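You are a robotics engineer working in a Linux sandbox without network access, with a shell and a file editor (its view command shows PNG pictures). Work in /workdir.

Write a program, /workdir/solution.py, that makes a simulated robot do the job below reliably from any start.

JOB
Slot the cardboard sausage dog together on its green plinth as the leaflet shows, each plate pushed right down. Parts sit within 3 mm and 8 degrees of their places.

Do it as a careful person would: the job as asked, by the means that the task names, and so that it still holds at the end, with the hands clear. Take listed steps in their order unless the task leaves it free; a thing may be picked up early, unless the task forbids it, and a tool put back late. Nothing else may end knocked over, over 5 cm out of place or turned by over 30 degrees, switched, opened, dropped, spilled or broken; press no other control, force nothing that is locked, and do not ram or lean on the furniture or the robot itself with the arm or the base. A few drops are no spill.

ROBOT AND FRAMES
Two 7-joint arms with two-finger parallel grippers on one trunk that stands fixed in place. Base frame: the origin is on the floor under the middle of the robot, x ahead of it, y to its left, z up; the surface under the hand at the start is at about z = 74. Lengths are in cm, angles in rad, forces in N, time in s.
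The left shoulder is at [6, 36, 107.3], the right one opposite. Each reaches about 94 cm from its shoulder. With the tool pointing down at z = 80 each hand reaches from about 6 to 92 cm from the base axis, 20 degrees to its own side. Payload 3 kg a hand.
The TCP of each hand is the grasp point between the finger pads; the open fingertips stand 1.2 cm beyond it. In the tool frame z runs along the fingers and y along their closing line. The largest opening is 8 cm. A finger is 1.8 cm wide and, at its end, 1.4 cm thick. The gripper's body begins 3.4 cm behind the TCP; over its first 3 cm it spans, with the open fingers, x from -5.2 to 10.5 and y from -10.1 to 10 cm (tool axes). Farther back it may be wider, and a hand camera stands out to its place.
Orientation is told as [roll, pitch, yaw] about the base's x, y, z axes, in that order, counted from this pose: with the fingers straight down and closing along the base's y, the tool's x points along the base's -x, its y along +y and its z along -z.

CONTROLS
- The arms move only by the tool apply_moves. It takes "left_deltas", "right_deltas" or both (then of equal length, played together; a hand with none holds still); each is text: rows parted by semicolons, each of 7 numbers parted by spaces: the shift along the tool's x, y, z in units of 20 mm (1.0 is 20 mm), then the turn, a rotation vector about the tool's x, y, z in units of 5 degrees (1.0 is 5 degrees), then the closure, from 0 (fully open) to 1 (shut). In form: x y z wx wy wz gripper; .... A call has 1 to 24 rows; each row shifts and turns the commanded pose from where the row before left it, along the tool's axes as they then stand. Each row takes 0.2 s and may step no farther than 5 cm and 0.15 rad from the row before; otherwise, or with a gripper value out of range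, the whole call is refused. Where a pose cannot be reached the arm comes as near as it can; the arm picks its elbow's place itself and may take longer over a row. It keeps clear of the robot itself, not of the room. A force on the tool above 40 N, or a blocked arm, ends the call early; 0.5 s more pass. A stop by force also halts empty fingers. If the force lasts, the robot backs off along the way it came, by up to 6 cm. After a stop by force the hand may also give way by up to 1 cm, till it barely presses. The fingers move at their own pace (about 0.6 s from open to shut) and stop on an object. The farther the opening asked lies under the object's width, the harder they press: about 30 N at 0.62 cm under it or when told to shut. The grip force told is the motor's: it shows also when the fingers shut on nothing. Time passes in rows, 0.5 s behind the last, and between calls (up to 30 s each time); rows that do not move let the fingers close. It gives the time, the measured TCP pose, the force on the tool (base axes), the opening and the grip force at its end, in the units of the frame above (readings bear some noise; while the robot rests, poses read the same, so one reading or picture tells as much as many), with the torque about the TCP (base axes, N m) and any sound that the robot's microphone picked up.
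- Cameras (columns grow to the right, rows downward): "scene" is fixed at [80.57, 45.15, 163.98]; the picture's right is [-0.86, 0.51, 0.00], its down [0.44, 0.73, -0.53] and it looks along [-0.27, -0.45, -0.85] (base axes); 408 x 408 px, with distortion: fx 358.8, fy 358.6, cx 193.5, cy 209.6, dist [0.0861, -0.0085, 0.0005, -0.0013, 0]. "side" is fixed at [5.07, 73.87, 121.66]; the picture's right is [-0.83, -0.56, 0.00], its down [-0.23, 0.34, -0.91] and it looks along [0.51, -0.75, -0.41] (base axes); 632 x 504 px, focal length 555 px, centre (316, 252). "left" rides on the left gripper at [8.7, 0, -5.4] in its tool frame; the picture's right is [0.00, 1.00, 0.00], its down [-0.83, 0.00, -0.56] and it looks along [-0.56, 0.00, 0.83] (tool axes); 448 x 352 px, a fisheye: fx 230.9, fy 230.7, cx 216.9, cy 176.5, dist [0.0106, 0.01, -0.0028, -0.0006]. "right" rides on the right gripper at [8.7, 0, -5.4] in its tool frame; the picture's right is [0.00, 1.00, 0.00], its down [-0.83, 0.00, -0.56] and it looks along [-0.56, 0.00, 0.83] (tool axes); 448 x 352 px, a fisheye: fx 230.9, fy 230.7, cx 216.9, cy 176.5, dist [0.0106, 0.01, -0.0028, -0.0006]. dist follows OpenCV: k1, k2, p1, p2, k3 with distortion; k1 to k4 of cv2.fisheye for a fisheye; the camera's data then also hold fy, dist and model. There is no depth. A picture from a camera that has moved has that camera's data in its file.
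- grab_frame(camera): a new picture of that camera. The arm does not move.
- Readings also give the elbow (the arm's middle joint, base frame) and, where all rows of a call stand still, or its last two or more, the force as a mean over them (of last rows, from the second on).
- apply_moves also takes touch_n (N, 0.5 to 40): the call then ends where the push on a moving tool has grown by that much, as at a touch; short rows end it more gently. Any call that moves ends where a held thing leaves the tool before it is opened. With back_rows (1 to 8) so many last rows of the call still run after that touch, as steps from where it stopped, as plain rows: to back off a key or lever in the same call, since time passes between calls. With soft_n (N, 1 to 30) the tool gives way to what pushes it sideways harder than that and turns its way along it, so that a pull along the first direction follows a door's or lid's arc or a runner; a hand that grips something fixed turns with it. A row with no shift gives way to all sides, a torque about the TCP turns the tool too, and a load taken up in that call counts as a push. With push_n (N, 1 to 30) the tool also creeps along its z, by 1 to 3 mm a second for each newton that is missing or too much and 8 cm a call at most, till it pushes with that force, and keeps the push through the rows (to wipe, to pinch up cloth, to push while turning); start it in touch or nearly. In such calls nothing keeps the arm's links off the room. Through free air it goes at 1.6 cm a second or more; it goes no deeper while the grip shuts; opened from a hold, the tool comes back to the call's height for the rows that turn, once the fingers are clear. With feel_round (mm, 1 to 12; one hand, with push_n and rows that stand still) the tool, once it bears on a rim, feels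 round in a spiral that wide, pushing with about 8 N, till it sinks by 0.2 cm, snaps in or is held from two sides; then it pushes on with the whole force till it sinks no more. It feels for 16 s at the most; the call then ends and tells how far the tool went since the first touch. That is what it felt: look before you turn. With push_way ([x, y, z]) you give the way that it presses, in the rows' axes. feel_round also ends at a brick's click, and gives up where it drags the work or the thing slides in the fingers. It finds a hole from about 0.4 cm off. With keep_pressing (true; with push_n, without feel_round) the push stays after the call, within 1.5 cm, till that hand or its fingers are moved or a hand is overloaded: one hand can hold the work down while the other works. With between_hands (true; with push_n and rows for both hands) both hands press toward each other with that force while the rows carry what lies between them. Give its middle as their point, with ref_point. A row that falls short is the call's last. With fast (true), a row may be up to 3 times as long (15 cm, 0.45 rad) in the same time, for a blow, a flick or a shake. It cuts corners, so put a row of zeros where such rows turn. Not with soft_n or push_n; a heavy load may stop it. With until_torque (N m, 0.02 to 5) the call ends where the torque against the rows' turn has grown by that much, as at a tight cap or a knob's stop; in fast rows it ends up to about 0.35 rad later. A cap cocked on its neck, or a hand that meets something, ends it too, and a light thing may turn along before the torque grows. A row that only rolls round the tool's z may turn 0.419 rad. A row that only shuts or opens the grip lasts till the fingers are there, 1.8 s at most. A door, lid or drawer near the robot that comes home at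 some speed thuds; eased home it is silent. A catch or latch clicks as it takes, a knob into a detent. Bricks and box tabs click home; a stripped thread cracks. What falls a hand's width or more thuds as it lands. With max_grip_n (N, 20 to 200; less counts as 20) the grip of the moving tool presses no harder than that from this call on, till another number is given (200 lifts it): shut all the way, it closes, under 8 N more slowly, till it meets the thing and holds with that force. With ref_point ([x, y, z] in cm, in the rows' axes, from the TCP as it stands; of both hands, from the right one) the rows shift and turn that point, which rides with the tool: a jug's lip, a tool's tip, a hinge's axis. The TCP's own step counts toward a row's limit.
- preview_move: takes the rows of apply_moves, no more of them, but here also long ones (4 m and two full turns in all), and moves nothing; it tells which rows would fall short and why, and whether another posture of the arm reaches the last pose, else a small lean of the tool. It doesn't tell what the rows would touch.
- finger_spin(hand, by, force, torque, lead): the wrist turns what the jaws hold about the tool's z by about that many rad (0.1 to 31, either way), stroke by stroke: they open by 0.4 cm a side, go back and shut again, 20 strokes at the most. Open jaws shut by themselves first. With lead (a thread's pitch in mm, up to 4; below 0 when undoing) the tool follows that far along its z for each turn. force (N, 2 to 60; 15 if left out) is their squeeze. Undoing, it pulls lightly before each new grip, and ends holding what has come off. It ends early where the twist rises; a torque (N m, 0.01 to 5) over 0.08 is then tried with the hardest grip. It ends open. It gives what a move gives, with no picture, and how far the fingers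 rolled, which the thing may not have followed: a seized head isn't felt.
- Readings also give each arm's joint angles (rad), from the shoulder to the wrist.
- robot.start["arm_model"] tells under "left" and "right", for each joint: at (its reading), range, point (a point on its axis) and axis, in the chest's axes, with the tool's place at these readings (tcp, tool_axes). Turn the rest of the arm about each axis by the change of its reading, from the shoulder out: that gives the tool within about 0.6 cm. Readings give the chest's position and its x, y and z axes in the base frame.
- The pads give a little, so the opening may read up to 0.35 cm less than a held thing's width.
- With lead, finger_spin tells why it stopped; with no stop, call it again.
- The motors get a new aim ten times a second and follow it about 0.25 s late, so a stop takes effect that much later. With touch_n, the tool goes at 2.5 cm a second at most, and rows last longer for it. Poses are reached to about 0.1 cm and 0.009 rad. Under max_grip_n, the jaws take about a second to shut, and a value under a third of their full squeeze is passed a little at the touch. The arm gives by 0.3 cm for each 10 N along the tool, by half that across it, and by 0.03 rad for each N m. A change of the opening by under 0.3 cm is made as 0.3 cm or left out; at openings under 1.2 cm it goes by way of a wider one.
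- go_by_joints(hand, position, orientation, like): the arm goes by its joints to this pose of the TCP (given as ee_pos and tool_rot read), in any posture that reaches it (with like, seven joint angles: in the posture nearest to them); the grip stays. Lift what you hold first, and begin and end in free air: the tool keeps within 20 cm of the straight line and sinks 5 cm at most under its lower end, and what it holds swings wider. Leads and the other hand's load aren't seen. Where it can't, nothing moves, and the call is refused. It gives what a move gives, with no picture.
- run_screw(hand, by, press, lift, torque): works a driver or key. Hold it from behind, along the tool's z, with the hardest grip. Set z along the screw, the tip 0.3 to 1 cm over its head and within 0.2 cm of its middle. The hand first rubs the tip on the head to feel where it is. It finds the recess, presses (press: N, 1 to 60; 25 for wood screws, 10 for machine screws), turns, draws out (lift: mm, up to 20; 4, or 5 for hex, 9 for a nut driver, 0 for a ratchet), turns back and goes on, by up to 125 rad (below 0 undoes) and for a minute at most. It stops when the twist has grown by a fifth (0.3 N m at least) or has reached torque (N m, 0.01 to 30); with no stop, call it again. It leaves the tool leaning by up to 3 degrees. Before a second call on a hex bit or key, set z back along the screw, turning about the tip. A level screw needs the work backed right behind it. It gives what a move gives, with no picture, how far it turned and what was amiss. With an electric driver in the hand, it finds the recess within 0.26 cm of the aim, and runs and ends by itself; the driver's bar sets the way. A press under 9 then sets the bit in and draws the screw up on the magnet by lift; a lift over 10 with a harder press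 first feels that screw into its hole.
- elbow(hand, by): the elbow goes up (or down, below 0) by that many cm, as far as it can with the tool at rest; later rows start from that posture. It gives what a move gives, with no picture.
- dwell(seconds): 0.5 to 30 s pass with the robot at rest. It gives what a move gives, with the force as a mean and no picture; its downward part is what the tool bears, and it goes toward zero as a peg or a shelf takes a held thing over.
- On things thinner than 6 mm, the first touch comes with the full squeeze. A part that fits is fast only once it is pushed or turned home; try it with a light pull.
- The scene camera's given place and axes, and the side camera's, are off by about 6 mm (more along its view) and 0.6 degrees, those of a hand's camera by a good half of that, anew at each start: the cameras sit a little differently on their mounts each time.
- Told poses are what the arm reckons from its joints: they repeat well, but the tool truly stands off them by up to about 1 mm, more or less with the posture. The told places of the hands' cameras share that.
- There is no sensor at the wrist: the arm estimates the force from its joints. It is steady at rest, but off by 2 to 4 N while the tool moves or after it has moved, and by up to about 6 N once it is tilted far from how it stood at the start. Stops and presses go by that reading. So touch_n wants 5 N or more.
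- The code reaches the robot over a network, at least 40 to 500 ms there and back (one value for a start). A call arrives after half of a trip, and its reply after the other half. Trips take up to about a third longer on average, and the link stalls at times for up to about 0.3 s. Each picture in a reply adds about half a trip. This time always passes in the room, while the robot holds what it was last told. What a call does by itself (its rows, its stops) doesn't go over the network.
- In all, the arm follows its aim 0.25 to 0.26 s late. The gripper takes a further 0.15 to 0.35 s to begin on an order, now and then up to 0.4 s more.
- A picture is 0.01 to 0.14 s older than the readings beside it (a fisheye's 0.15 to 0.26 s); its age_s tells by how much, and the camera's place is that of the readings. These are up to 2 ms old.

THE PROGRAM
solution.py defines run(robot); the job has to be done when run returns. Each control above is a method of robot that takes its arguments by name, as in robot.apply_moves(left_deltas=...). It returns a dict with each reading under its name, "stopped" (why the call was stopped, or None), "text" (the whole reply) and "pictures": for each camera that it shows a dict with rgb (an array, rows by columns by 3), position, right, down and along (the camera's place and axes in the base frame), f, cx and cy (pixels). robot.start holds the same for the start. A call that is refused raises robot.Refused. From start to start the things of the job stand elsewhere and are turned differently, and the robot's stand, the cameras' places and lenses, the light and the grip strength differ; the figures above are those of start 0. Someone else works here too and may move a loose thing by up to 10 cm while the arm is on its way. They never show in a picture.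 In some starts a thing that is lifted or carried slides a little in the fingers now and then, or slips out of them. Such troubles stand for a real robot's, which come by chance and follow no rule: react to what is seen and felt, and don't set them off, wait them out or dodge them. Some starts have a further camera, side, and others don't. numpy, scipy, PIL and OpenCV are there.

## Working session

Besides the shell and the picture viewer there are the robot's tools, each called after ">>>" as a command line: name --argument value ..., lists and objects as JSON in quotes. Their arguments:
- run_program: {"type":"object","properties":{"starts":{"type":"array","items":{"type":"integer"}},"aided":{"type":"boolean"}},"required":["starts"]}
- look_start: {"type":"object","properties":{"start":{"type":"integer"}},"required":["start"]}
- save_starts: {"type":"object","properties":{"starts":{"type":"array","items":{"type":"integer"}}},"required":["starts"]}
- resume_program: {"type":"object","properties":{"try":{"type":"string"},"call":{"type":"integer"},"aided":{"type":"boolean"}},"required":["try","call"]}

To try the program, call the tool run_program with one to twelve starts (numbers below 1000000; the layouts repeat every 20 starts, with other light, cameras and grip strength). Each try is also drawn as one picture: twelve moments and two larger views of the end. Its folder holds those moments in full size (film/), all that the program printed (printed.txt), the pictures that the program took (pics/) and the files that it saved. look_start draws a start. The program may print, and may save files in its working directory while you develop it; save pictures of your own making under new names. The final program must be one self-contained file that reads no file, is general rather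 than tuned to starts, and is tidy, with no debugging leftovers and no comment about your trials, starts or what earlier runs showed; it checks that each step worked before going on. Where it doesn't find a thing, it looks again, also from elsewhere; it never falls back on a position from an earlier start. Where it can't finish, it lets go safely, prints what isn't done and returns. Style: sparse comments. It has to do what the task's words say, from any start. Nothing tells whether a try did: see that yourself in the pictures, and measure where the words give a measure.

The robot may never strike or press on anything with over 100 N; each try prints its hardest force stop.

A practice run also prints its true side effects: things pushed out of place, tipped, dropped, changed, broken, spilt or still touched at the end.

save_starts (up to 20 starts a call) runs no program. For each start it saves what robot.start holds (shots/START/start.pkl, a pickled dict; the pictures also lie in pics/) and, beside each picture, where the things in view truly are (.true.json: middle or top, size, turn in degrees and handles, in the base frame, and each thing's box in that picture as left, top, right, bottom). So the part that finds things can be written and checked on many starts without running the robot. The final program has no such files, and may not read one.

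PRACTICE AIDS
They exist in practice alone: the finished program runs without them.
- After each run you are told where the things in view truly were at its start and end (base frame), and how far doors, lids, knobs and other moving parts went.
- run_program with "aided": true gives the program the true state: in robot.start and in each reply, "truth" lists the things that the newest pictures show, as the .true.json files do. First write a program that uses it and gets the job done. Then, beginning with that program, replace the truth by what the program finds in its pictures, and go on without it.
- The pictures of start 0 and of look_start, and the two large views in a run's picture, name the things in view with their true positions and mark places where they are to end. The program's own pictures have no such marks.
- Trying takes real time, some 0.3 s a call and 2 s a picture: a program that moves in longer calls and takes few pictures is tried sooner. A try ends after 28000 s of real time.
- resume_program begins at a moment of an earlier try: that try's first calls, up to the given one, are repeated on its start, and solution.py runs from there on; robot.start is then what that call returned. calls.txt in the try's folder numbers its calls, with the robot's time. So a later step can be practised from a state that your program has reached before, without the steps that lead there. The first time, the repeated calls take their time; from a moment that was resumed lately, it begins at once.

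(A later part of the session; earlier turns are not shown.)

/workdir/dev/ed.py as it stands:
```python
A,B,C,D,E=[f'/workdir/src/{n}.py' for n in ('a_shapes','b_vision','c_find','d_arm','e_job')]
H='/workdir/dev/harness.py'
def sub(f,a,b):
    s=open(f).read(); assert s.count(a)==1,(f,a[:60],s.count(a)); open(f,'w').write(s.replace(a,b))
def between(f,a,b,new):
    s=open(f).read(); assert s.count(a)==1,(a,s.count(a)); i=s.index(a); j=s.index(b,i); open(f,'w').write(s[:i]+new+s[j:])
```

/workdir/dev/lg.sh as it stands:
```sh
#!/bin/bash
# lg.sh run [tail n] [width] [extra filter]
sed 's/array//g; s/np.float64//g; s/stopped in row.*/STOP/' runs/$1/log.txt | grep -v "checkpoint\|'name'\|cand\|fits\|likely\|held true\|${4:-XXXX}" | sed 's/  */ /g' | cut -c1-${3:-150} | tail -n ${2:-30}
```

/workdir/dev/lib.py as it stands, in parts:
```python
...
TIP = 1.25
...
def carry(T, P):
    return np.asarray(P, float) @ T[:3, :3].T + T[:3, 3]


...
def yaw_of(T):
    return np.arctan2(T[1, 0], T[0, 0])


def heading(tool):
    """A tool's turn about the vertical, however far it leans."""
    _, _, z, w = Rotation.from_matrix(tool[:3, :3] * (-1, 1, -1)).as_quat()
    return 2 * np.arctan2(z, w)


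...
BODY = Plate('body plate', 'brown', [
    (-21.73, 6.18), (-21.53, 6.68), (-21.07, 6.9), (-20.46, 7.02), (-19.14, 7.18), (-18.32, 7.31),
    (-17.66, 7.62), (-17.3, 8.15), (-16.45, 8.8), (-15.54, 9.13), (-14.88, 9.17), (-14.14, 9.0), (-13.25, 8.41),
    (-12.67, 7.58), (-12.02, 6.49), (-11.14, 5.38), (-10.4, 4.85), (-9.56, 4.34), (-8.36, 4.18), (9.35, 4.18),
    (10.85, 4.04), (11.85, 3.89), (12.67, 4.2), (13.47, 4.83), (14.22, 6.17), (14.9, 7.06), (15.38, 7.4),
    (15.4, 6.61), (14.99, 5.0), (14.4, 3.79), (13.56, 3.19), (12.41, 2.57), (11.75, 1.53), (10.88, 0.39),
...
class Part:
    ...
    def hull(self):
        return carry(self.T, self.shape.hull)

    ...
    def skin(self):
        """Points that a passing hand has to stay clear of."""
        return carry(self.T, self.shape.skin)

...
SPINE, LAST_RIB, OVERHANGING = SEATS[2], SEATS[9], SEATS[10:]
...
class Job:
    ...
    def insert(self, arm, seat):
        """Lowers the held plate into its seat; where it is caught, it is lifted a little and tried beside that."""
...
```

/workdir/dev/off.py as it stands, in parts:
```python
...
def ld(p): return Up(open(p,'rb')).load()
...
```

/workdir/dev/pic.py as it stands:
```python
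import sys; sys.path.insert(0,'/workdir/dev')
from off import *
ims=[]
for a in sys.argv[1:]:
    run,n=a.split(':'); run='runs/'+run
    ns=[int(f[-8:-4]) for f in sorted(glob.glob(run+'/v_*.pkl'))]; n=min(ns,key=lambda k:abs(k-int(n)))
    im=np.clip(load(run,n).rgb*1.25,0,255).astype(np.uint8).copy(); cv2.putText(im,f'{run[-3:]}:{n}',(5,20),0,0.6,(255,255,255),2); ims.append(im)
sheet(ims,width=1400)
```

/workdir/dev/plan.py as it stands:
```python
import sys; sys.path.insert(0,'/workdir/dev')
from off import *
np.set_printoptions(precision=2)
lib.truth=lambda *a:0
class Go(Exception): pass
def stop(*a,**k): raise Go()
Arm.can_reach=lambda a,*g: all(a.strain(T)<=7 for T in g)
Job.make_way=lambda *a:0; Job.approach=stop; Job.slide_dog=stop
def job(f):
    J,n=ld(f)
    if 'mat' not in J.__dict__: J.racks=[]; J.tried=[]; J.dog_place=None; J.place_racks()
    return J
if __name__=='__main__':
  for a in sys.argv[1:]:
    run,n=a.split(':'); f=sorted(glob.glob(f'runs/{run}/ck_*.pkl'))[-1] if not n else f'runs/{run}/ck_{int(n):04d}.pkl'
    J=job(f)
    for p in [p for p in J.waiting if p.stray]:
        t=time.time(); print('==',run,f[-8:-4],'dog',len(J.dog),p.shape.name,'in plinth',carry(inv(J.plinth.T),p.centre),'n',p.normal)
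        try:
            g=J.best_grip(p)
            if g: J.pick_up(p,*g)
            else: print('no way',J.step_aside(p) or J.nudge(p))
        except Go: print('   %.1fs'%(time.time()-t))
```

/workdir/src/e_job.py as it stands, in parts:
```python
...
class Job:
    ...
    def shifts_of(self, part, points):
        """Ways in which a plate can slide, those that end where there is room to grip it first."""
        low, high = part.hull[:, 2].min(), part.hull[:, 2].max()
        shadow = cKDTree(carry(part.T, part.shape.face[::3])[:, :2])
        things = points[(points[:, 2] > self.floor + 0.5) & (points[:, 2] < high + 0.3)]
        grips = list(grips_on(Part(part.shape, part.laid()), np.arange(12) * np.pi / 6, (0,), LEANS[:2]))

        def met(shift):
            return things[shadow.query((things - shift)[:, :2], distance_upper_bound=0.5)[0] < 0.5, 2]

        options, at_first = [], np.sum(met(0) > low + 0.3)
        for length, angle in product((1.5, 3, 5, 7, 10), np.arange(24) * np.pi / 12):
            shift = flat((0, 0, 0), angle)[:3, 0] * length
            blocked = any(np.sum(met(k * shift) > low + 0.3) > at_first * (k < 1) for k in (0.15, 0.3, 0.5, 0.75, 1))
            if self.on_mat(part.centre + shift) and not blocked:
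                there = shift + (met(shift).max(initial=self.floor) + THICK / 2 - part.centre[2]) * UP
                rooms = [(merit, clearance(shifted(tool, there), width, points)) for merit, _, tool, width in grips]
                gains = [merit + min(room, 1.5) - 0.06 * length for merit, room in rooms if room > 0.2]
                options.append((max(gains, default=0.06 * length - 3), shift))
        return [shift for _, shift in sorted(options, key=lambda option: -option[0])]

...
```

```bash
cd /workdir && dev/lg.sh 033_start113 70 190
```

```text
[442 809s] rescue left collar 0.95 [65.73 20.18 77.91] [-0. -0.02 1. ] [ 0.04 -1. -0.02]
[442 809s] true-est collar [0.07 0.02 0.09] dyaw -0.3 tilt 0
[442 809s] options 28 ways 17
[443 809s] grip left collar faces [66.97 20.76 81.34] [-0.5 -0.46 -0.73] 0.74 3.45 [1.3 0.75 0. ]
[448 823s] down -0.01 None
[449 824s] shut 0.31
[453 834s] lay flat [ 52.68 -15.45 76.02] [-0. -0.56 -0.83] 0.0 5.1
[470 872s] follow holder [(0.96), (0.93)] [ 0.05 0.02 -0.03] [-0. -0.01 -0.37]
[470 872s] found collar [ 51.46 -15.73 76.22] [-0.84 0.55 -0.01] [ 0.01 -0. -1. ]
[470 872s] true-est collar [ 0.04 0.03 -0.02] dyaw 0.2 tilt 90
[475 885s] rescue right collar 0.91 [ 51.51 -15.72 76.22] [-0.83 0.55 -0.02] [ 0.02 -0.01 -1. ]
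[475 885s] true-est collar [-0.01 0.02 -0.02] dyaw 0.4 tilt 90
[475 885s] options 1490 ways 49
[476 885s] grip right collar sides [ 51.56 -15.64 77.24] [ 0. 0. -1.] 2.56 5.8 [0. 0. 0.]
[480 895s] down 0.0 None
[481 896s] shut 4.32
[490 918s] handed 0.37 4.32 [0.8 4. 1. ] [-1.1 -2.5 3.6]
[497 936s] touch -0.12
[499 939s] measure holder 0.9 [ 0. -0.08 -0.02] [0. 0. 0.31]
[502 943s] sink 0.03 of 0.0 (1.15, 1.15, 1.15) [-1. 0.4 0. ]
[509 954s] take left collar 0.96 [-0.03 -0.14 0.07] [-0.02 0. 0.02]
[509 954s] true-est collar [-0.04 -0.02 0.08] dyaw -0.4 tilt 0
[517 977s] SETBACK the right arm was stopped: right hand out of reach, approached as far as the arm can: row 11 (row 11: joint 1 None
[521 987s] touch -0.1
[523 989s] measure holder 0.97 [ 0. -0.02 -0.01] [-0. 0. -0.24]
[529 996s] sink 0.02 of 0.0 (1.15, 1.15, 1.15) [-1.1 0.9 1.4]
[536 1006s] take left collar 0.97 [-0. -0.15 -0.03] [0.16 0.56 0. ]
[536 1006s] true-est collar [ 0.07 -0.05 0.09] dyaw 0.3 tilt 0
[543 1026s] SETBACK the right arm was stopped: right hand out of reach, approached as far as the arm can: row 11 (row 11: joint 1 None
[547 1037s] touch -0.11
[549 1038s] measure holder 0.96 [ 0. -0.08 0.04] [-0. 0. 0.39]
[555 1045s] sink 0.0 of 0.0 (1.15, 1.15, 1.15) [-1.1 0.6 2.1]
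[562 1056s] take left collar 0.95 [ 0.04 -0.2 0.03] [ 0.06 -0.12 0.01]
[562 1056s] true-est collar [-0.01 0.01 0.1 ] dyaw -0.4 tilt 0
[572 1078s] SETBACK the right arm was stopped: right hand out of reach, approached as far as the arm can: row 11 (row 11: joint 1 None
[576 1089s] touch -0.16
[578 1090s] measure holder 0.97 [ 0. -0.02 -0.02] [ 0. -0. -0.13]
[581 1095s] sink 0.04 of 0.0 (1.15, 1.15, 1.15) [-0.5 0.2 1. ]
[588 1105s] take left collar 0.97 [-0.06 -0.14 0.02] [0.11 0.32 0.02]
[588 1105s] true-est collar [0.03 0.02 0.06] dyaw -0.8 tilt 0
[594 1124s] SETBACK the right arm was stopped: right hand out of reach, approached as far as the arm can: row 11 (row 11: joint 1 None
[598 1135s] touch -0.1
[600 1137s] measure holder 0.96 [ 0. -0.05 -0.02] [0. 0. 0.05]
[602 1140s] sink 0.05 of 0.0 (1.15, 1.15, 1.15) [0. 1.5 8.1]
[609 1151s] take left collar 0.97 [ 0. -0.14 0.01] [ 0.11 -0.07 0.01]
[609 1151s] true-est collar [-0.02 -0.05 0.08] dyaw -0.4 tilt 0
[619 1172s] SETBACK the right arm was stopped: right hand out of reach, approached as far as the arm can: row 11 (row 11: joint 1 None
[619 1172s] EXC Enough('stuck') 
```

```bash
cd /workdir && dev/lg.sh 036_start103 60 190
```

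```text
[814 1595s] rescue left ear plate 0.89 [59.81 27.3 74.78] [-0.92 0.4 -0.03] [ 0.04 0.01 -1. ]
[814 1595s] true-est ear plate [-5.61 -9.7 14.02] dyaw 37.6 tilt 27
[814 1595s] options 0 ways 27
[814 1595s] step aside 2.66 9.0 [ 0. -0. 0.] -24.0
[815 1599s] unwind left [-1.96 0.56 1.83 2.5 -0.7 0.94 -0.42]
[816 1605s] unwound [ 0.48 -0.19 -0.62 2.54 -0.16 0.76 -0.82] None [50. 41.91 96.75]
[820 1613s] SETBACK the right arm was stopped: STOP
[851 1685s] found ear plate [59.77 27.26 74.84] [-0.93 0.38 -0.02] [-0.01 0.03 1. ]
[851 1685s] true-est ear plate [-3.87 -9.66 13.86] dyaw 27.2 tilt 22
[856 1700s] rescue left ear plate 0.61 [59.75 27.26 74.84] [-0.92 0.39 -0.04] [-0.02 0.05 1. ]
[856 1700s] true-est ear plate [-5.65 -9.66 13.66] dyaw 32.2 tilt 32
[856 1700s] options 0 ways 27
[856 1700s] step aside 2.7 9.0 [ 0. -0. 0.] -24.0
[866 1717s] SETBACK the fingers missed the body plate [62.15 5.48 78.83]
[877 1738s] follow plinth [(0.1), (0.06), (0.16)] [ 1.53 -0.14 -0.01] [-0. 0.04 0.5 ]
[885 1752s] follow holder [(0.76), (0.72)] [ 0.04 -0.04 -0. ] [ 0. -0. 0.11]
[896 1780s] found ear plate [53.13 17.48 88.08] [ 0.56 0.11 -0.82] [-0.82 -0.05 -0.57]
[896 1780s] true-est ear plate [-0.03 0.02 0.02] dyaw 1.7 tilt 35
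[901 1798s] rescue left ear plate 0.17 [53.13 17.48 88.08] [ 0.56 0.11 -0.82] [-0.82 -0.05 -0.57]
[901 1798s] true-est ear plate [-0.03 0.02 0.02] dyaw 1.7 tilt 35
[901 1798s] options 2098 ways 46
[902 1798s] grip left ear plate faces [52.13 17.42 89.75] [ 0. 0. -1.] -1.51 3.43 [0. 0. 0.]
[908 1810s] down -0.43 None
[911 1815s] SETBACK the fingers missed the ear plate [51.32 17.12 90.7 ]
[921 1832s] follow plinth [(0.07), (0.03)] [ 0.42 0.23 -0. ] [-0. 0.01 0.88]
[933 1850s] follow holder [(0.93), (0.9)] [-0.04 -0. 0. ] [0.01 0.03 0.03]
[933 1850s] present? ear plate 0.22
[944 1877s] found ear plate [54.63 17.46 88. ] [-0.47 -0.08 0.88] [0.88 0.06 0.48]
[944 1877s] true-est ear plate [-0.03 0.04 0. ] dyaw -0.1 tilt 28
[949 1895s] rescue left ear plate 0.56 [54.64 17.48 87.97] [-0.46 -0.06 0.88] [0.88 0.07 0.47]
[949 1895s] true-est ear plate [-0.04 0.02 0.03] dyaw -0.3 tilt 28
[949 1895s] options 1936 ways 45
[950 1895s] grip left ear plate faces [53.8 17.41 89.78] [ 0. 0. -1.] -1.49 3.09 [0. 0. 0.]
[956 1907s] down -0.71 None
[957 1910s] SETBACK the fingers do not get down beside the ear plate [54.64 17.48 87.97]
[967 1927s] follow plinth [(0.13), (0.1), (0.12)] [0.17 0.31 0. ] [0. 0.01 0.34]
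[975 1940s] follow holder [(0.88), (0.85)] [-0.04 -0.01 -0.01] [0. 0.03 0.05]
[975 1940s] present? ear plate 0.48
[980 1948s] rescue left ear plate 0.29 [54.5 17.54 88.04] [-0.48 -0.01 0.88] [0.87 0.1 0.47]
[980 1948s] true-est ear plate [ 0. -0.14 -0.24] dyaw 0.9 tilt 30
[980 1948s] present? ear plate 0.18
[980 1948s] SETBACK the ear plate is not where it lay [54.64 17.48 87.97]
[980 1948s] EXC Enough('stuck') 
```

```bash
cd /workdir && grep -n "SETBACK" runs/036_start103/log.txt | head -2 | cut -c1-300; sed -n '815,822p' runs/036_start103/calls.txt | cut -c1-250; cat dev/ck.py; python3 - <<'EOF'
import sys; sys.path.insert(0,'dev')
from off import *
np.set_printoptions(precision=2)
for f in ['026_start103/ck_0810','036_start103/ck_0820','033_start113/ck_0517','033_start113/ck_0543']:
    J,n=ld(f'runs/{f}.pkl')
    print(f,'steadied',J.steadied)
    for a in J.arms: print('  ',a.side,a.p,heading(a.T),a.T[:3,2],a.joints,a.opening,a.force,a.stop)
    print('  body',J.dog[SPINE].p,yaw_of(J.dog[SPINE].T),carry(J.dog[SPINE].T,(14,3.4+TIP,0)))
EOF
```

```text
7:[820 1613s] SETBACK the right arm was stopped: stopped in row 1 (right hand): the force on the tool passed its limit at 42 N (the  None
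49:[866 1717s] SETBACK the fingers missed the body plate [62.15  5.48 78.83]
815 1599.3 s apply_moves
816 1605.4 s go_by_joints
817 1608.4 s apply_moves
818 1611.1 s apply_moves
819 1612.0 s apply_moves
820 1613.2 s apply_moves
821 1615.9 s apply_moves
822 1616.8 s apply_moves
import sys; sys.path.insert(0,'/workdir/dev')
from off import *
run=sys.argv[1]
for f in sorted(glob.glob(f'runs/{run}/ck_*.pkl')):
    J,n=ld(f)
    print(n,'dog',len(J.dog),'wait',len(J.waiting),'missing',[s.name for s in J.missing],'|',*[f"{p.shape.name} {p.centre.round(1)} up{p.T[:3,1].round(2)} n{p.T[:3,2].round(2)}" for p in J.waiting if p.stray],'|',*[f"{a.side} {a.p.round(1)} o{a.opening:.1f} {a.load and a.load.shape.name} {str(a.stop)[:60]}" for a in J.arms if a.load or a.stop])
026_start103/ck_0810 steadied FalseTraceback (most recent call last):
  File "<stdin>", line 7, in <module>
AttributeError: 'Arm' object has no attribute 'joints'
```

View /workdir/runs/036_start103/film.png

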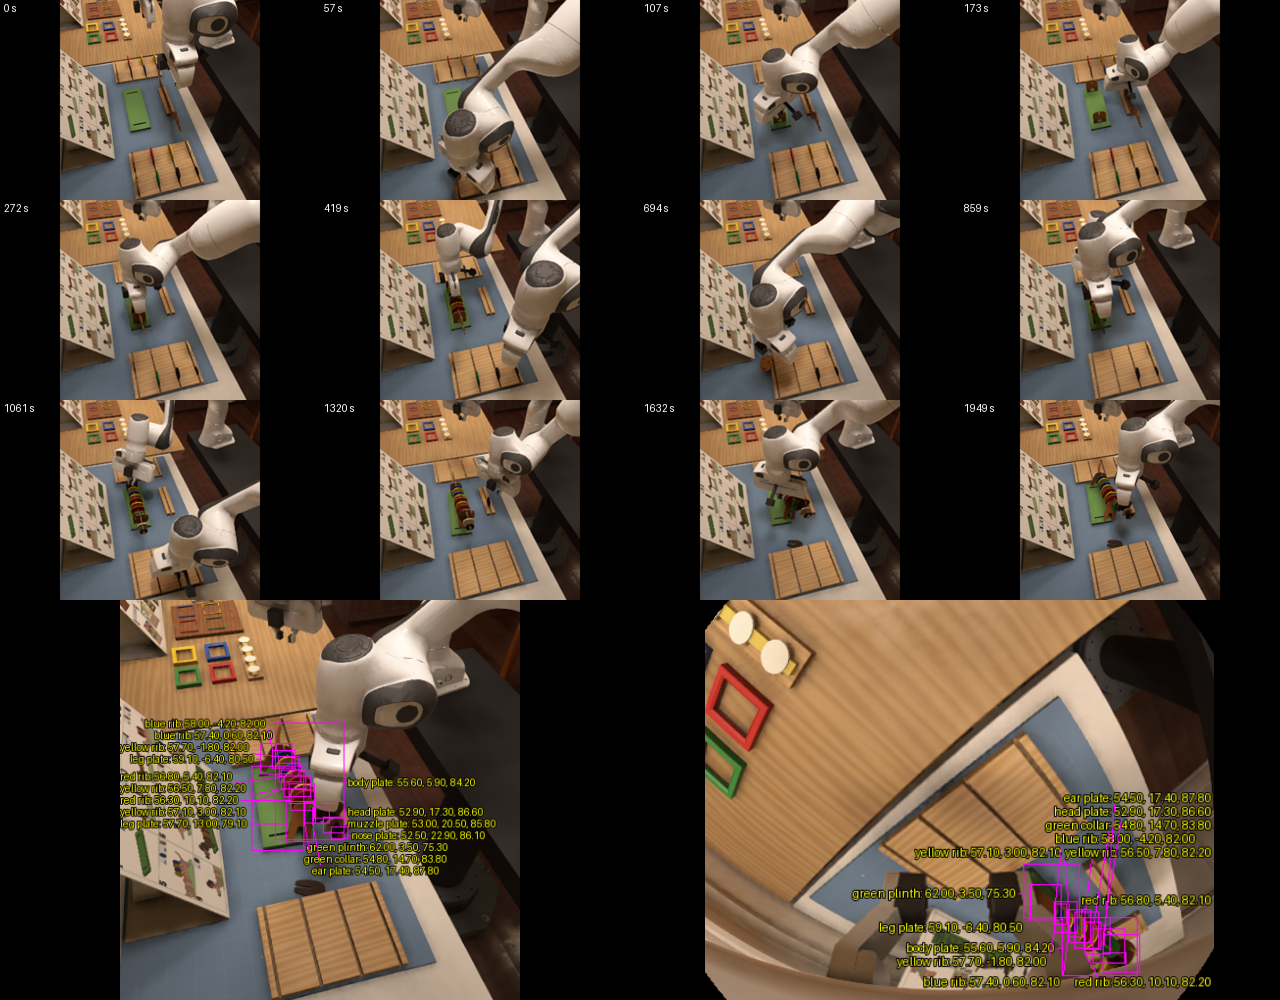

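```bash
cd /workdir && dev/lg.sh 026_start103 62 170; grep "'name'" runs/026_start103/log.txt | cut -c1-170 | head -5
```

```text
[618 1174s] present? plinth 0.17
[618 1174s] found ear plate [53.54 -5.54 74.76] [-0.82 0.57 -0. ] [ 0. -0. -1.]
[618 1174s] true-est ear plate [10.26 27.74 15.14] dyaw 28.8 tilt 9
[623 1190s] rescue right ear plate 0.93 [53.54 -5.57 74.75] [-0.82 0.57 -0.02] [ 0.02 -0.01 -1. ]
[623 1190s] true-est ear plate [10.26 27.77 15.15] dyaw 28.8 tilt 9
[624 1190s] grip right ear plate edges [52.4 -4.91 75.76] [ 0. 0. -1.] -0.34 5.16
[630 1198s] down -0.07 None
[631 1201s] shut 3.48
[634 1208s] lay flat [44.28 22.66 0. ] [ 0. 0. -1.] 2.09 3.67
[651 1243s] found ear plate [43.83 22.78 74.77] [ 0.43 -0.9 0.01] [ 0. -0.01 -1. ]
[651 1243s] true-est ear plate [19.97 -0.58 15.13] dyaw 58.8 tilt 9
[655 1255s] rescue left ear plate 0.91 [43.86 22.76 74.73] [ 0.43 -0.9 0.03] [ 0. -0.03 -1. ]
[655 1255s] true-est ear plate [19.94 -0.56 15.17] dyaw 58.4 tilt 9
[656 1255s] grip left ear plate sides [43.77 22.72 75.74] [ 0. 0. -1.] -1.12 5.0
[660 1262s] down -0.11 None
[661 1264s] shut 3.51
[671 1287s] handed 0.37 3.51 [-2. 3.9 -0.3] [ 0.2 1.2 -0.4]
[678 1304s] touch 0.05
[680 1305s] measure holder 0.92 [ 0.07 -0.01 0.01] [-0. -0.01 0.37]
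[682 1309s] sink 0.02 of 0.0 (1.15, 1.15, 1.15) [-0.1 1.5 0.1]
[690 1323s] take left ear plate 0.99 [-0.22 -0.1 -0.04] [-0.04 0.02 0.02]
[690 1323s] true-est ear plate [15.28 12.21 11.52] dyaw -4.6 tilt 9
[695 1338s] SETBACK chaos: dropped ear plate at row 9 [62.35 24.2 96.99]
[705 1355s] found ear plate [57.36 29.51 76.22] [-0.42 0.91 0. ] [ 0.01 0.01 -1. ]
[705 1355s] true-est ear plate [ 8.94 -7.21 13.48] dyaw 64.5 tilt 9
[710 1371s] rescue left ear plate 0.83 [57.29 29.51 76.25] [-0.41 0.91 -0.01] [ 0. -0.01 -1. ]
[710 1371s] true-est ear plate [ 4.31 -10.71 13.75] dyaw 77.9 tilt 9
[711 1371s] grip left ear plate edges [57.29 29.51 77.27] [ 0. 0. -1.] -0.37 6.69
[716 1380s] down 0.0 None
[719 1387s] SETBACK the fingers missed the ear plate [58.6 26.59 76.29]
[729 1406s] present? plinth 0.29
[729 1406s] present? ear plate 0.24
[729 1406s] found ear plate [58.01 28.46 75.79] [-0.87 0.46 0.17] [-0.03 -0.39 0.92]
[729 1406s] true-est ear plate [ 4.09 -9.76 13.91] dyaw 36.5 tilt 8
[733 1418s] rescue left ear plate 0.9 [58.07 28.5 75.87] [-0.9 0.41 0.13] [-0.04 -0.38 0.92]
[733 1418s] true-est ear plate [ 4.03 -9.8 13.83] dyaw 32.6 tilt 8
[735 1421s] nudge left ear plate [58.07 28.5 75.87] [ 0.78 -2.9 0. ] [57.01 33.39 77.6 ] [-0.1 -0.38 -0.92] 1.31
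[740 1434s] nudged False 0 [ 0.05 -0.03 0.12] None [0.2 0.3 0.7]
[751 1456s] found ear plate [57.95 27.65 75.57] [-0.94 0.33 0.09] [-0.04 -0.36 0.93]
[751 1456s] true-est ear plate [ 4.65 -9.55 14.23] dyaw 24.1 tilt 8
[755 1468s] rescue left ear plate 0.85 [57.98 27.8 75.73] [-0.96 0.27 0.04] [-0.06 -0.35 0.94]
[755 1468s] true-est ear plate [ 4.72 -9.6 13.97] dyaw 19.5 tilt 8
[757 1471s] nudge left ear plate [57.98 27.8 75.73] [ 1.5 -2.6 0. ] [55.6 31.92 77.35] [ 0. 0. -1.] -0.52
[762 1482s] nudged False 0 [ 0.03 -0.01 0.11] None [-0.1 0.2 0.4]
[773 1501s] found ear plate [57.95 27.5 74.83] [-0.97 0.26 0. ] [ 0. 0.02 -1. ]
[773 1501s] true-est ear plate [ 3.35 -10. 14.97] dyaw 19.9 tilt 8
[777 1512s] rescue left ear plate 0.59 [57.97 27.54 75.03] [-0.97 0.22 -0.05] [ 0.08 0.1 -0.99]
[777 1512s] true-est ear plate [ 3.33 -10.04 14.77] dyaw 17.5 tilt 8
[779 1516s] nudge left ear plate [57.97 27.54 75.03] [1.45 0.39 0. ] [53.03 26.21 75.95] [ 0. 0. -1.] -0.26
[784 1528s] nudged True 0.04 [-0.01 0.04 0.03] None [-0.2 -1. 0.5]
[795 1547s] found ear plate [59.82 27.26 74.8 ] [-0.92 0.39 -0.01] [ 0. -0.01 -1. ]
[795 1547s] true-est ear plate [ 1.58 -9.76 15. ] dyaw 25.9 tilt 8
[799 1560s] rescue left ear plate 0.78 [59.85 27.26 74.79] [-0.93 0.36 -0.05] [ 0.04 -0.03 -1. ]
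[799 1560s] true-est ear plate [ 1.55 -9.76 15.01] dyaw 24.2 tilt 8
[800 1562s] SETBACK no ear plate is to be had None
[804 1573s] rescue left ear plate 0.81 [59.83 27.28 74.79] [-0.93 0.37 -0.04] [ 0.03 -0.03 -1. ]
[804 1573s] true-est ear plate [ 1.77 -9.78 15.01] dyaw 24.0 tilt 8
[805 1575s] SETBACK no ear plate is to be had None
[809 1586s] rescue left ear plate 0.79 [59.82 27.26 74.82] [-0.93 0.37 -0.04] [ 0.03 -0.03 -1. ]
[809 1586s] true-est ear plate [ 1.78 -9.76 14.98] dyaw 23.5 tilt 8
[810 1589s] SETBACK no ear plate is to be had None
[810 1589s] EXC Enough('stuck') 
[810 1589s] {'name': 'green plinth', 'centre': [62.1, 4.4, 75.3], 'size': [25.0, 9.0, 1.4], 'yaw': -94.0, 'tilt': 0, 'foot_top_z': [74.6, 76.0]}
[810 1589s] {'name': 'body plate', 'centre': [60.4, 6.3, 85.5], 'size': [37.0, 0.4, 9.2], 'yaw': -86.0, 'tilt': 8, 'foot_top_z': [78.4, 92.6]}
[810 1589s] {'name': 'leg plate', 'centre': [60.1, 12.7, 80.1], 'size': [5.6, 0.4, 8.8], 'yaw': -1.0, 'tilt': 23, 'foot_top_z': [75.9, 84.3]}
[810 1589s] {'name': 'leg plate', 'centre': [61.3, -5.7, 79.7], 'size': [5.6, 0.4, 8.8], 'yaw': 176.0, 'tilt': 8, 'foot_top_z': [75.4, 84.1]}
[810 1589s] {'name': 'red rib', 'centre': [60.1, 10.7, 83.6], 'size': [5.8, 0.4, 6.4], 'yaw': -1.0, 'tilt': 8, 'foot_top_z': [80.4, 86.8]}
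```

```bash
cd /workdir && dev/lg.sh 026_start103 400 150 | awk -F'[][ ]' '$2>=480 && $2<=620' ; sed -n '575,612p' runs/026_start103/calls.txt | tr '\n' ';' | cut -c1-600
```

```text
[480 910s] final muzzle plate [0.03 0.07 0. ] dyaw -0.2 tilt 1
[484 917s] take left nose plate 0.95 [-0.03 0.01 0.12] [0.03 1.98 0. ]
[484 917s] true-est nose plate [-0.01 0.01 0.09] dyaw 0.3 tilt 0
[493 934s] SETBACK chaos: dropped nose plate at row 3 [49.25 42.58 93.83]
[505 956s] found nose plate [48.44 42.2 77.47] [ 0. -0.02 1. ] [-1. 0.03 0. ]
[505 956s] true-est nose plate [-0.04 -0. 0.03] dyaw 0.5 tilt 0
[510 970s] rescue left nose plate 0.97 [48.41 42.22 77.46] [-0. 0.01 1. ] [-1. 0.02 -0. ]
[510 970s] true-est nose plate [-0.01 -0.02 0.04] dyaw -0.0 tilt 0
[511 970s] grip left nose plate faces [48.41 42.22 78.72] [ 0. 0. -1.] 4.7 2.0
[514 977s] down 0.09 None
[515 978s] shut 0.37
[519 991s] touch -0.06
[521 992s] measure holder 0.95 [ 0.03 -0. -0.01] [ 0. 0.02 -0.53]
[526 1000s] sink 0.03 of 0.0 (1.15, 1.15, 1.15) [ 0.8 -0.2 0.8]
[533 1011s] take left nose plate 1.0 [ 0.03 -0.14 0.03] [ 0.16 0.05 -0. ]
[533 1011s] true-est nose plate [-0.03 -0. 0.07] dyaw -0.2 tilt 0
[544 1036s] press -0.05 [-0.4 2.4 6.8]
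[545 1036s] measure body plate 0.8 [-0.08 0.02 -0.03] [0.08 0.09 0.01]
[548 1041s] sink 0.34 of 0.35 (1.25, 0.8799999999999999, 2.13) [ 1. -1.8 1.6]
[552 1047s] press -0.1 [-0.9 -0.1 8.9]
[553 1048s] final nose plate [ 0.07 -0.11 -0.01] dyaw -0.3 tilt 1
[557 1054s] take left ear plate 0.96 [-0.12 0.01 -0.01] [ 0.17 2.48 -0.03]
[557 1054s] true-est ear plate [-0.07 -0.03 0.07] dyaw -0.4 tilt 0
[566 1071s] measure head plate 0.96 [ 0. -0.01 -0.01] [-0.57 0.31 0.55]
[568 1077s] sink 1.22 of 1.15 (3.45, 1.5999999999999996, 5.05) [-0.2 -0.7 0.9]
[572 1083s] press -0.14 [ 0.2 -0.8 4.3]
[573 1084s] final ear plate [ 0.11 -0.01 -0.03] dyaw -0.6 tilt 2
[579 1095s] take right ear plate 0.97 [ 0.01 -0.05 -0.15] [ 0.01 -1.67 0.05]
[579 1095s] true-est ear plate [ 4.44 36.4 8.02] dyaw -0.6 tilt 2
[585 1109s] SETBACK chaos: dropped ear plate at row 2 [56.58 -5.89 85.51]
[595 1126s] found ear plate [57.1 -7.06 77.71] [ 0. -0.01 1. ] [-1. 0.01 0. ]
[595 1126s] true-est ear plate [ 8.7 27.86 8.39] dyaw -1.2 tilt 2
[600 1140s] rescue right ear plate 0.97 [57.08 -7.04 77.67] [ 0.01 -0. 1. ] [-1. 0.03 0.01]
[600 1140s] true-est ear plate [ 8.72 27.84 8.43] dyaw -0.5 tilt 2
[602 1143s] nudge right ear plate [57.08 -7.04 77.67] [-2.5 4.33 0. ] [ 58.82 -10.05 77.37] [ 0. 0. -1.] 0.52
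[607 1154s] nudged True 1.13 [ 0. -0.23 0.98] None [ 0. -1.8 -2.3]
[618 1174s] present? plinth 0.17
[618 1174s] found ear plate [53.54 -5.54 74.76] [-0.82 0.57 -0. ] [ 0. -0. -1.]
[618 1174s] true-est ear plate [10.26 27.74 15.14] dyaw 28.8 tilt 9
575 1088.3 s apply_moves;576 1091.8 s apply_moves;577 1092.0 s grab_frame;578 1094.9 s apply_moves;579 1095.1 s grab_frame;580 1097.5 s apply_moves;581 1099.3 s apply_moves;582 1100.4 s apply_moves;583 1101.9 s apply_moves;584 1107.4 s apply_moves;585 1109.2 s apply_moves;586 1110.3 s apply_moves;587 1111.5 s apply_moves;588 1111.8 s grab_frame;589 1114.6 s apply_moves;590 1114.8 s grab_frame;591 1118.1 s apply_moves;592 1118.3 s grab_frame;593 1123.9 s apply_moves;594 1125.7 s apply_moves;595 1125.9 s grab_frame;596 1136.3 s apply_moves;597 1137.2 s apply_moves;598 1137.4 s grab_frame;599 114
```

```bash
cd /workdir && dev/lg.sh 037_start102 100 190 'true-est'; python3 - <<'EOF'
import sys; sys.path.insert(0,'dev')
from off import *
np.set_printoptions(precision=2)
for f in ['033_start113/ck_0517','033_start113/ck_0543']:
    J,n=ld(f'runs/{f}.pkl')
    print(f,'steadied',J.steadied)
    for a in J.arms: print('  ',a.side,a.p,heading(a.T),a.T[:3,2],a.joints,a.opening,a.force,a.stop)
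EOF
```

```text
[486 1040s] found leg plate [47.03 -6.46 74.93] [-0.91 0.42 0.03] [-0.04 -0.03 -1. ]
[490 1054s] rescue right leg plate 0.78 [47.07 -6.44 74.89] [-0.91 0.42 0.01] [-0.03 -0.02 -1. ]
[490 1054s] options 0 ways 6
[491 1054s] nudge right leg plate [47.07 -6.44 74.89] [ 1.3 -0.75 0. ] [40.67 -3.24 76.23] [ 0.68 -0. -0.73] 3.14
[496 1072s] nudged True -0.04 [-0.36 0.22 0.01] STOP
[507 1094s] follow plinth [(0.96), (0.93)] [-0.03 0.01 -0.01] [-0.01 0.03 0.04]
[507 1094s] follow holder [(0.78), (0.75)] [-0.14 -0. -0.01] [ 0. -0.03 -0.03]
[507 1094s] present? yellow rib 0.43
[507 1094s] present? yellow rib 0.4
[507 1094s] found leg plate [47.24 -6.51 74.84] [-0.92 0.4 0.01] [-0.02 -0.02 -1. ]
[511 1108s] rescue right leg plate 0.81 [47.27 -6.54 74.91] [-0.92 0.4 0.03] [-0.04 -0.02 -1. ]
[511 1108s] options 0 ways 6
[512 1108s] nudge right leg plate [47.27 -6.54 74.91] [ 1.45 -0.39 0. ] [40.22 -4.65 76.23] [ 0.66 -0.18 -0.73] 2.88
[517 1124s] nudged True -0.03 [-0.09 -0.05 0.01] None [-0.8 4.2 2.2]
[528 1146s] follow plinth [(0.97), (0.94)] [ 0.01 -0. 0. ] [-0.01 0.01 -0. ]
[528 1146s] follow holder [(0.79), (0.76)] [ 0.01 0.01 -0.01] [ 0. -0.02 0.13]
[528 1146s] present? yellow rib 0.47
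[528 1146s] present? yellow rib 0.41
[528 1146s] found leg plate [47.24 -6.51 74.86] [-0.92 0.4 0.01] [-0.02 -0.03 -1. ]
[532 1161s] rescue right leg plate 0.82 [47.27 -6.52 74.86] [-0.92 0.4 0.02] [-0.02 -0.01 -1. ]
[532 1161s] options 0 ways 6
[533 1161s] nudge right leg plate [47.27 -6.52 74.86] [1.5 0. 0. ] [39.98 -4.52 76.23] [ 0.68 -0. -0.73] 3.14
[538 1184s] nudged False 0 [-0.12 -0.04 -0.06] None [0.5 3.1 1.4]
[549 1206s] follow plinth [(0.97), (0.94)] [ 0.01 0.01 -0. ] [-0.01 0.02 -0. ]
[549 1206s] follow holder [(0.75), (0.72)] [ 0. -0.03 -0.01] [ 0. -0.01 0.18]
[549 1206s] present? yellow rib 0.47
[549 1206s] present? yellow rib 0.45
[549 1206s] found leg plate [47.25 -6.52 74.86] [-0.92 0.4 0.01] [-0.03 -0.03 -1. ]
[549 1206s] SETBACK no leg plate is to be had None
[553 1221s] rescue right leg plate 0.82 [47.27 -6.5 74.89] [-0.92 0.4 0.02] [-0.03 -0.02 -1. ]
[553 1221s] options 0 ways 6
[554 1221s] nudge right leg plate [47.27 -6.5 74.89] [1.45 0.39 0. ] [39.91 -5.96 76.23] [ 0.66 -0.18 -0.73] 2.88
[559 1242s] nudged True -0.03 [-0. 0.04 -0.03] None [-2. 3.1 1.9]
[570 1264s] follow plinth [(0.97), (0.94)] [ 0. -0.02 -0.01] [-0. 0.01 0.01]
[570 1264s] follow holder [(0.77), (0.74)] [ 0. 0.01 -0.01] [ 0. -0.02 -0.17]
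[570 1264s] present? yellow rib 0.47
[570 1264s] present? yellow rib 0.46
[570 1264s] found leg plate [47.24 -6.52 74.84] [-0.92 0.4 0.01] [0.02 0.02 1. ]
[574 1278s] rescue right leg plate 0.84 [47.26 -6.5 74.86] [-0.92 0.4 0.01] [0.03 0.03 1. ]
[574 1278s] options 0 ways 3
[575 1278s] nudge right leg plate [47.26 -6.5 74.86] [1.3 0.75 0. ] [40.27 -7.73 76.23] [ 0.68 -0. -0.73] 3.14
[580 1301s] nudged True -0.04 [ 0.02 -0.02 -0.05] None [-0.6 3.4 2.9]
[591 1323s] follow plinth [(0.97), (0.94)] [-0.02 0.01 0. ] [-0.01 0.02 -0.02]
[591 1323s] follow holder [(0.74), (0.71)] [-0.01 0.01 -0. ] [ 0. -0.03 -0.04]
[591 1323s] present? yellow rib 0.42
[591 1323s] found leg plate [47.31 -6.47 74.85] [-0.92 0.4 0.01] [-0.02 -0.02 -1. ]
[595 1337s] rescue right leg plate 0.83 [47.37 -6.49 74.88] [-0.92 0.4 0.03] [-0.04 -0.02 -1. ]
[595 1337s] options 0 ways 7
[597 1344s] nudge left leg plate [47.37 -6.49 74.88] [-1.45 -0.39 0. ] [55.37 -6.07 76.24] [-0.37 -0.37 -0.85] 0.79
[602 1356s] nudged True -0.06 [ 0.05 -0.01 0.04] None [3.5 1.5 0.4]
[614 1380s] follow plinth [(0.97), (0.94)] [ 0. -0. -0.] [-0.01 0.03 -0.05]
[614 1380s] follow holder [(0.93), (0.9)] [-0. -0. -0.01] [ 0. -0.02 -0.06]
[614 1380s] present? yellow rib 0.53
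[614 1380s] present? yellow rib 0.48
[614 1380s] found leg plate [46.75 -6.46 74.88] [-0.92 0.39 0.02] [0.03 0.02 1. ]
[618 1394s] rescue right leg plate 0.84 [46.79 -6.47 74.88] [-0.92 0.39 0.01] [0.03 0.03 1. ]
[618 1394s] options 0 ways 1
[620 1403s] nudge left leg plate [46.79 -6.47 74.88] [ 1.06 -1.06 0. ] [41.6 -1.74 76.24] [ 0.5 -0.14 -0.85] 2.88
[625 1416s] nudged False 0 [0.03 0.1 0.11] None [-3.6 3.8 1.4]
[637 1441s] follow plinth [(0.97), (0.94)] [ 0.01 0.03 -0.01] [-0.01 0.05 0.01]
[637 1441s] follow holder [(0.84), (0.82)] [ 0.09 0.07 -0.01] [ 0. -0.03 0.39]
[637 1441s] present? yellow rib 0.52
[637 1441s] present? yellow rib 0.47
[637 1441s] found leg plate [47.06 -6.62 74.86] [-0.93 0.37 0.02] [-0.03 -0.03 -1. ]
[641 1456s] rescue right leg plate 0.83 [47.06 -6.62 74.83] [-0.93 0.37 0.01] [-0.02 -0.03 -1. ]
[641 1456s] options 0 ways 3
[643 1465s] nudge left leg plate [47.06 -6.62 74.83] [-0.39 -1.45 0. ] [49.2 -1.51 76.23] [-0.66 -0.18 -0.73] 0.26
[648 1477s] nudged False 0 [0.14 0.46 0.03] STOP
[660 1501s] follow plinth [(0.97), (0.94)] [0.02 0.03 0. ] [-0.01 0.05 -0.09]
[660 1501s] follow holder [(0.95), (0.92)] [ 0.02 -0.02 -0.01] [ 0. -0.01 -0.15]
[660 1501s] present? yellow rib 0.43
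[660 1501s] present? yellow rib 0.42
[660 1501s] present? blue rib 0.32
[660 1501s] present? blue rib 0.31
[665 1513s] take right leg plate 0.22 [-0.23 -0.08 -0.19] [ 1.2 -5.43 0.01]
[665 1513s] SETBACK the leg plate is not where it stood [58.76 14.47 74.97]
[676 1535s] follow plinth [(0.9), (0.87)] [ 0. -0.04 0.02] [ 0. -0.04 0.04]
[676 1535s] follow holder [(0.89), (0.86)] [ 0.06 -0.02 -0. ] [ 0.01 -0. 0.11]
[676 1535s] found leg plate [46.98 -7.17 75.15] [-0.94 0.33 0.03] [ 0.02 -0.02 1. ]
[681 1550s] rescue right leg plate 0.86 [46.93 -7.53 74.9 ] [-0.96 0.29 0.04] [ 0.04 -0.01 1. ]
[681 1550s] options 0 ways 4
[683 1556s] nudge left leg plate [46.93 -7.53 74.9 ] [-1.3 -0.75 0. ] [53.56 -3.7 76.24] [-0.45 -0.26 -0.85] 0.52
[688 1568s] nudged True -0.04 [-0.01 0.11 -0. ] None [ 2.1 2.2 -0.2]
[700 1592s] follow plinth [(0.96), (0.93)] [-0.03 0.01 -0.01] [-0.01 0.03 0.03]
[700 1592s] follow holder [(0.93), (0.9)] [-0.03 0.04 0. ] [ 0. -0.01 -0.25]
[700 1592s] present? yellow rib 0.46
[700 1592s] present? yellow rib 0.35
[700 1592s] present? ear plate 0.49
[700 1592s] found leg plate [46.85 -7.59 74.85] [-0.96 0.28 0.03] [0.03 0.01 1. ]
[700 1592s] found yellow rib [ 42.89 -24.07 77.84] [0.01 0.02 1. ] [-1. 0.04 0. ]
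[705 1611s] rescue right leg plate 0.86 [46.88 -7.6 74.91] [-0.96 0.28 0.04] [0.04 0.01 1. ]
[705 1611s] options 0 ways 4
[705 1611s] SETBACK no leg plate is to be had None
[709 1625s] rescue right leg plate 0.84 [46.87 -7.58 74.87] [-0.96 0.28 0.03] [0.04 0.02 1. ]
[709 1625s] options 0 ways 4
[709 1625s] SETBACK no leg plate is to be had None
[713 1642s] rescue right leg plate 0.83 [46.84 -7.57 74.89] [-0.96 0.28 0.03] [0.04 0.01 1. ]
[713 1642s] options 0 ways 4
[713 1642s] SETBACK no leg plate is to be had None
[713 1642s] EXC Enough('stuck') 
033_start113/ck_0517 steadied False
   left [63.47 15.75 93.4 ] 0.4240080000213333 [ 0.    0.01 -1.  ] [-1.69 -0.95  1.81  1.9   1.01  1.19  0.16] 0.37 [0.8 1.  0.6] None
   right [71.73 -2.58 88.82] 1.2780070000309167 [ 0.01 -0.   -1.  ] [ 2.85 -1.47 -1.64  1.28 -1.46  1.53 -0.3 ] 0.0 [-0.7  0.7  2. ] right hand out of reach, approached as far as the arm can: row 11 (row 11: joint 1 at its end (1 is at the shoulder); short by 1.9 cm and 0.017 rad)
033_start113/ck_0543 steadied False
   left [63.31 15.76 93.41] 0.429 [-0.  0. -1.] [-1.68 -0.94  1.8   1.91  1.01  1.19  0.16] 0.34 [0.  2.3 0.3] None
   right [71.9  -2.51 88.75] 1.279 [ 0.  0. -1.] [ 2.85 -1.52 -1.58  1.26 -1.52  1.57 -0.3 ] 0.0 [-0.7  0.7  0.3] right hand out of reach, approached as far as the arm can: row 11 (row 11: joint 1 at its end (1 is at the shoulder); short by 1.7 cm and 0.017 rad)
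```

```bash
cd /workdir && ls runs/037_start102 | grep v_ | head -12 | tr '\n' ' '; python3 dev/pic.py 037_start102:376 037_start102:378 037_start102:488 037_start102:490
```

```text
v_0376.pkl v_0378.pkl v_0391.pkl v_0393.pkl v_0395.pkl v_0398.pkl v_0400.pkl v_0402.pkl v_0414.pkl v_0416.pkl v_0418.pkl v_0421.pkl 
```

View /tmp/a.png

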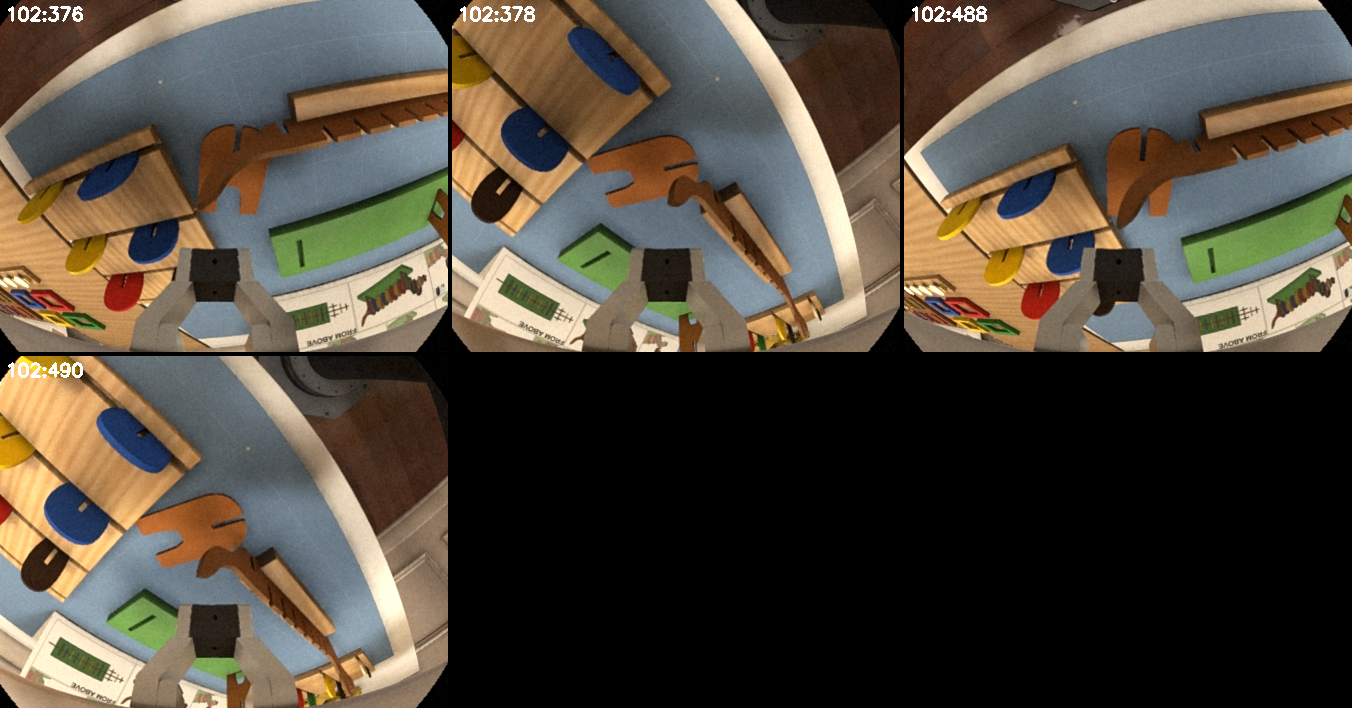

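```bash
cd /workdir && PYTHONPATH=dev python3 - <<'EOF'
from ed import *
sub(E,"""        low, high = part.hull[:, 2].min(), part.hull[:, 2].max()
        shadow""","""        low, high = part.hull[:, 2].min(), part.hull[:, 2].max()
        high = high + 0.3 if high > self.floor + 0.6 else self.floor
        shadow""")
EOF
sed -n '/def shifts_of/,/def pushes_on/p' src/e_job.py | head -5; python3 - <<'EOF'
import sys; sys.path.insert(0,'/workdir/dev')
from plan import *
J=job('/workdir/runs/026_start102/ck_0374.pkl')
p=[p for p in J.waiting if p.stray][0]; b=[p for p in J.waiting if p.shape is BODY][0]
print(J.floor,p.hull[:,2].min()-J.floor,p.hull[:,2].max()-J.floor,b.skin[:,2].min()-J.floor,b.p)
EOF
grep "body plate" runs/026_start102/log.txt | tail -1
```

```text
    def shifts_of(self, part, points):
        """Ways in which a plate can slide, those that end where there is room to grip it first."""
        low, high = part.hull[:, 2].min(), part.hull[:, 2].max()
        high = high + 0.3 if high > self.floor + 0.6 else self.floor
        shadow = cKDTree(carry(part.T, part.shape.face[::3])[:, :2])
74.60690376850297 0.0810921096519337 0.4356335923324224 0.4893325889929656 [46.1   7.91 75.21]
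[374 761s] {'name': 'body plate', 'centre': [46.2, 11.0, 79.8], 'size': [37.0, 0.4, 9.2], 'yaw': -95.0, 'tilt': 0, 'foot_top_z': [75.2, 84.4]}
```

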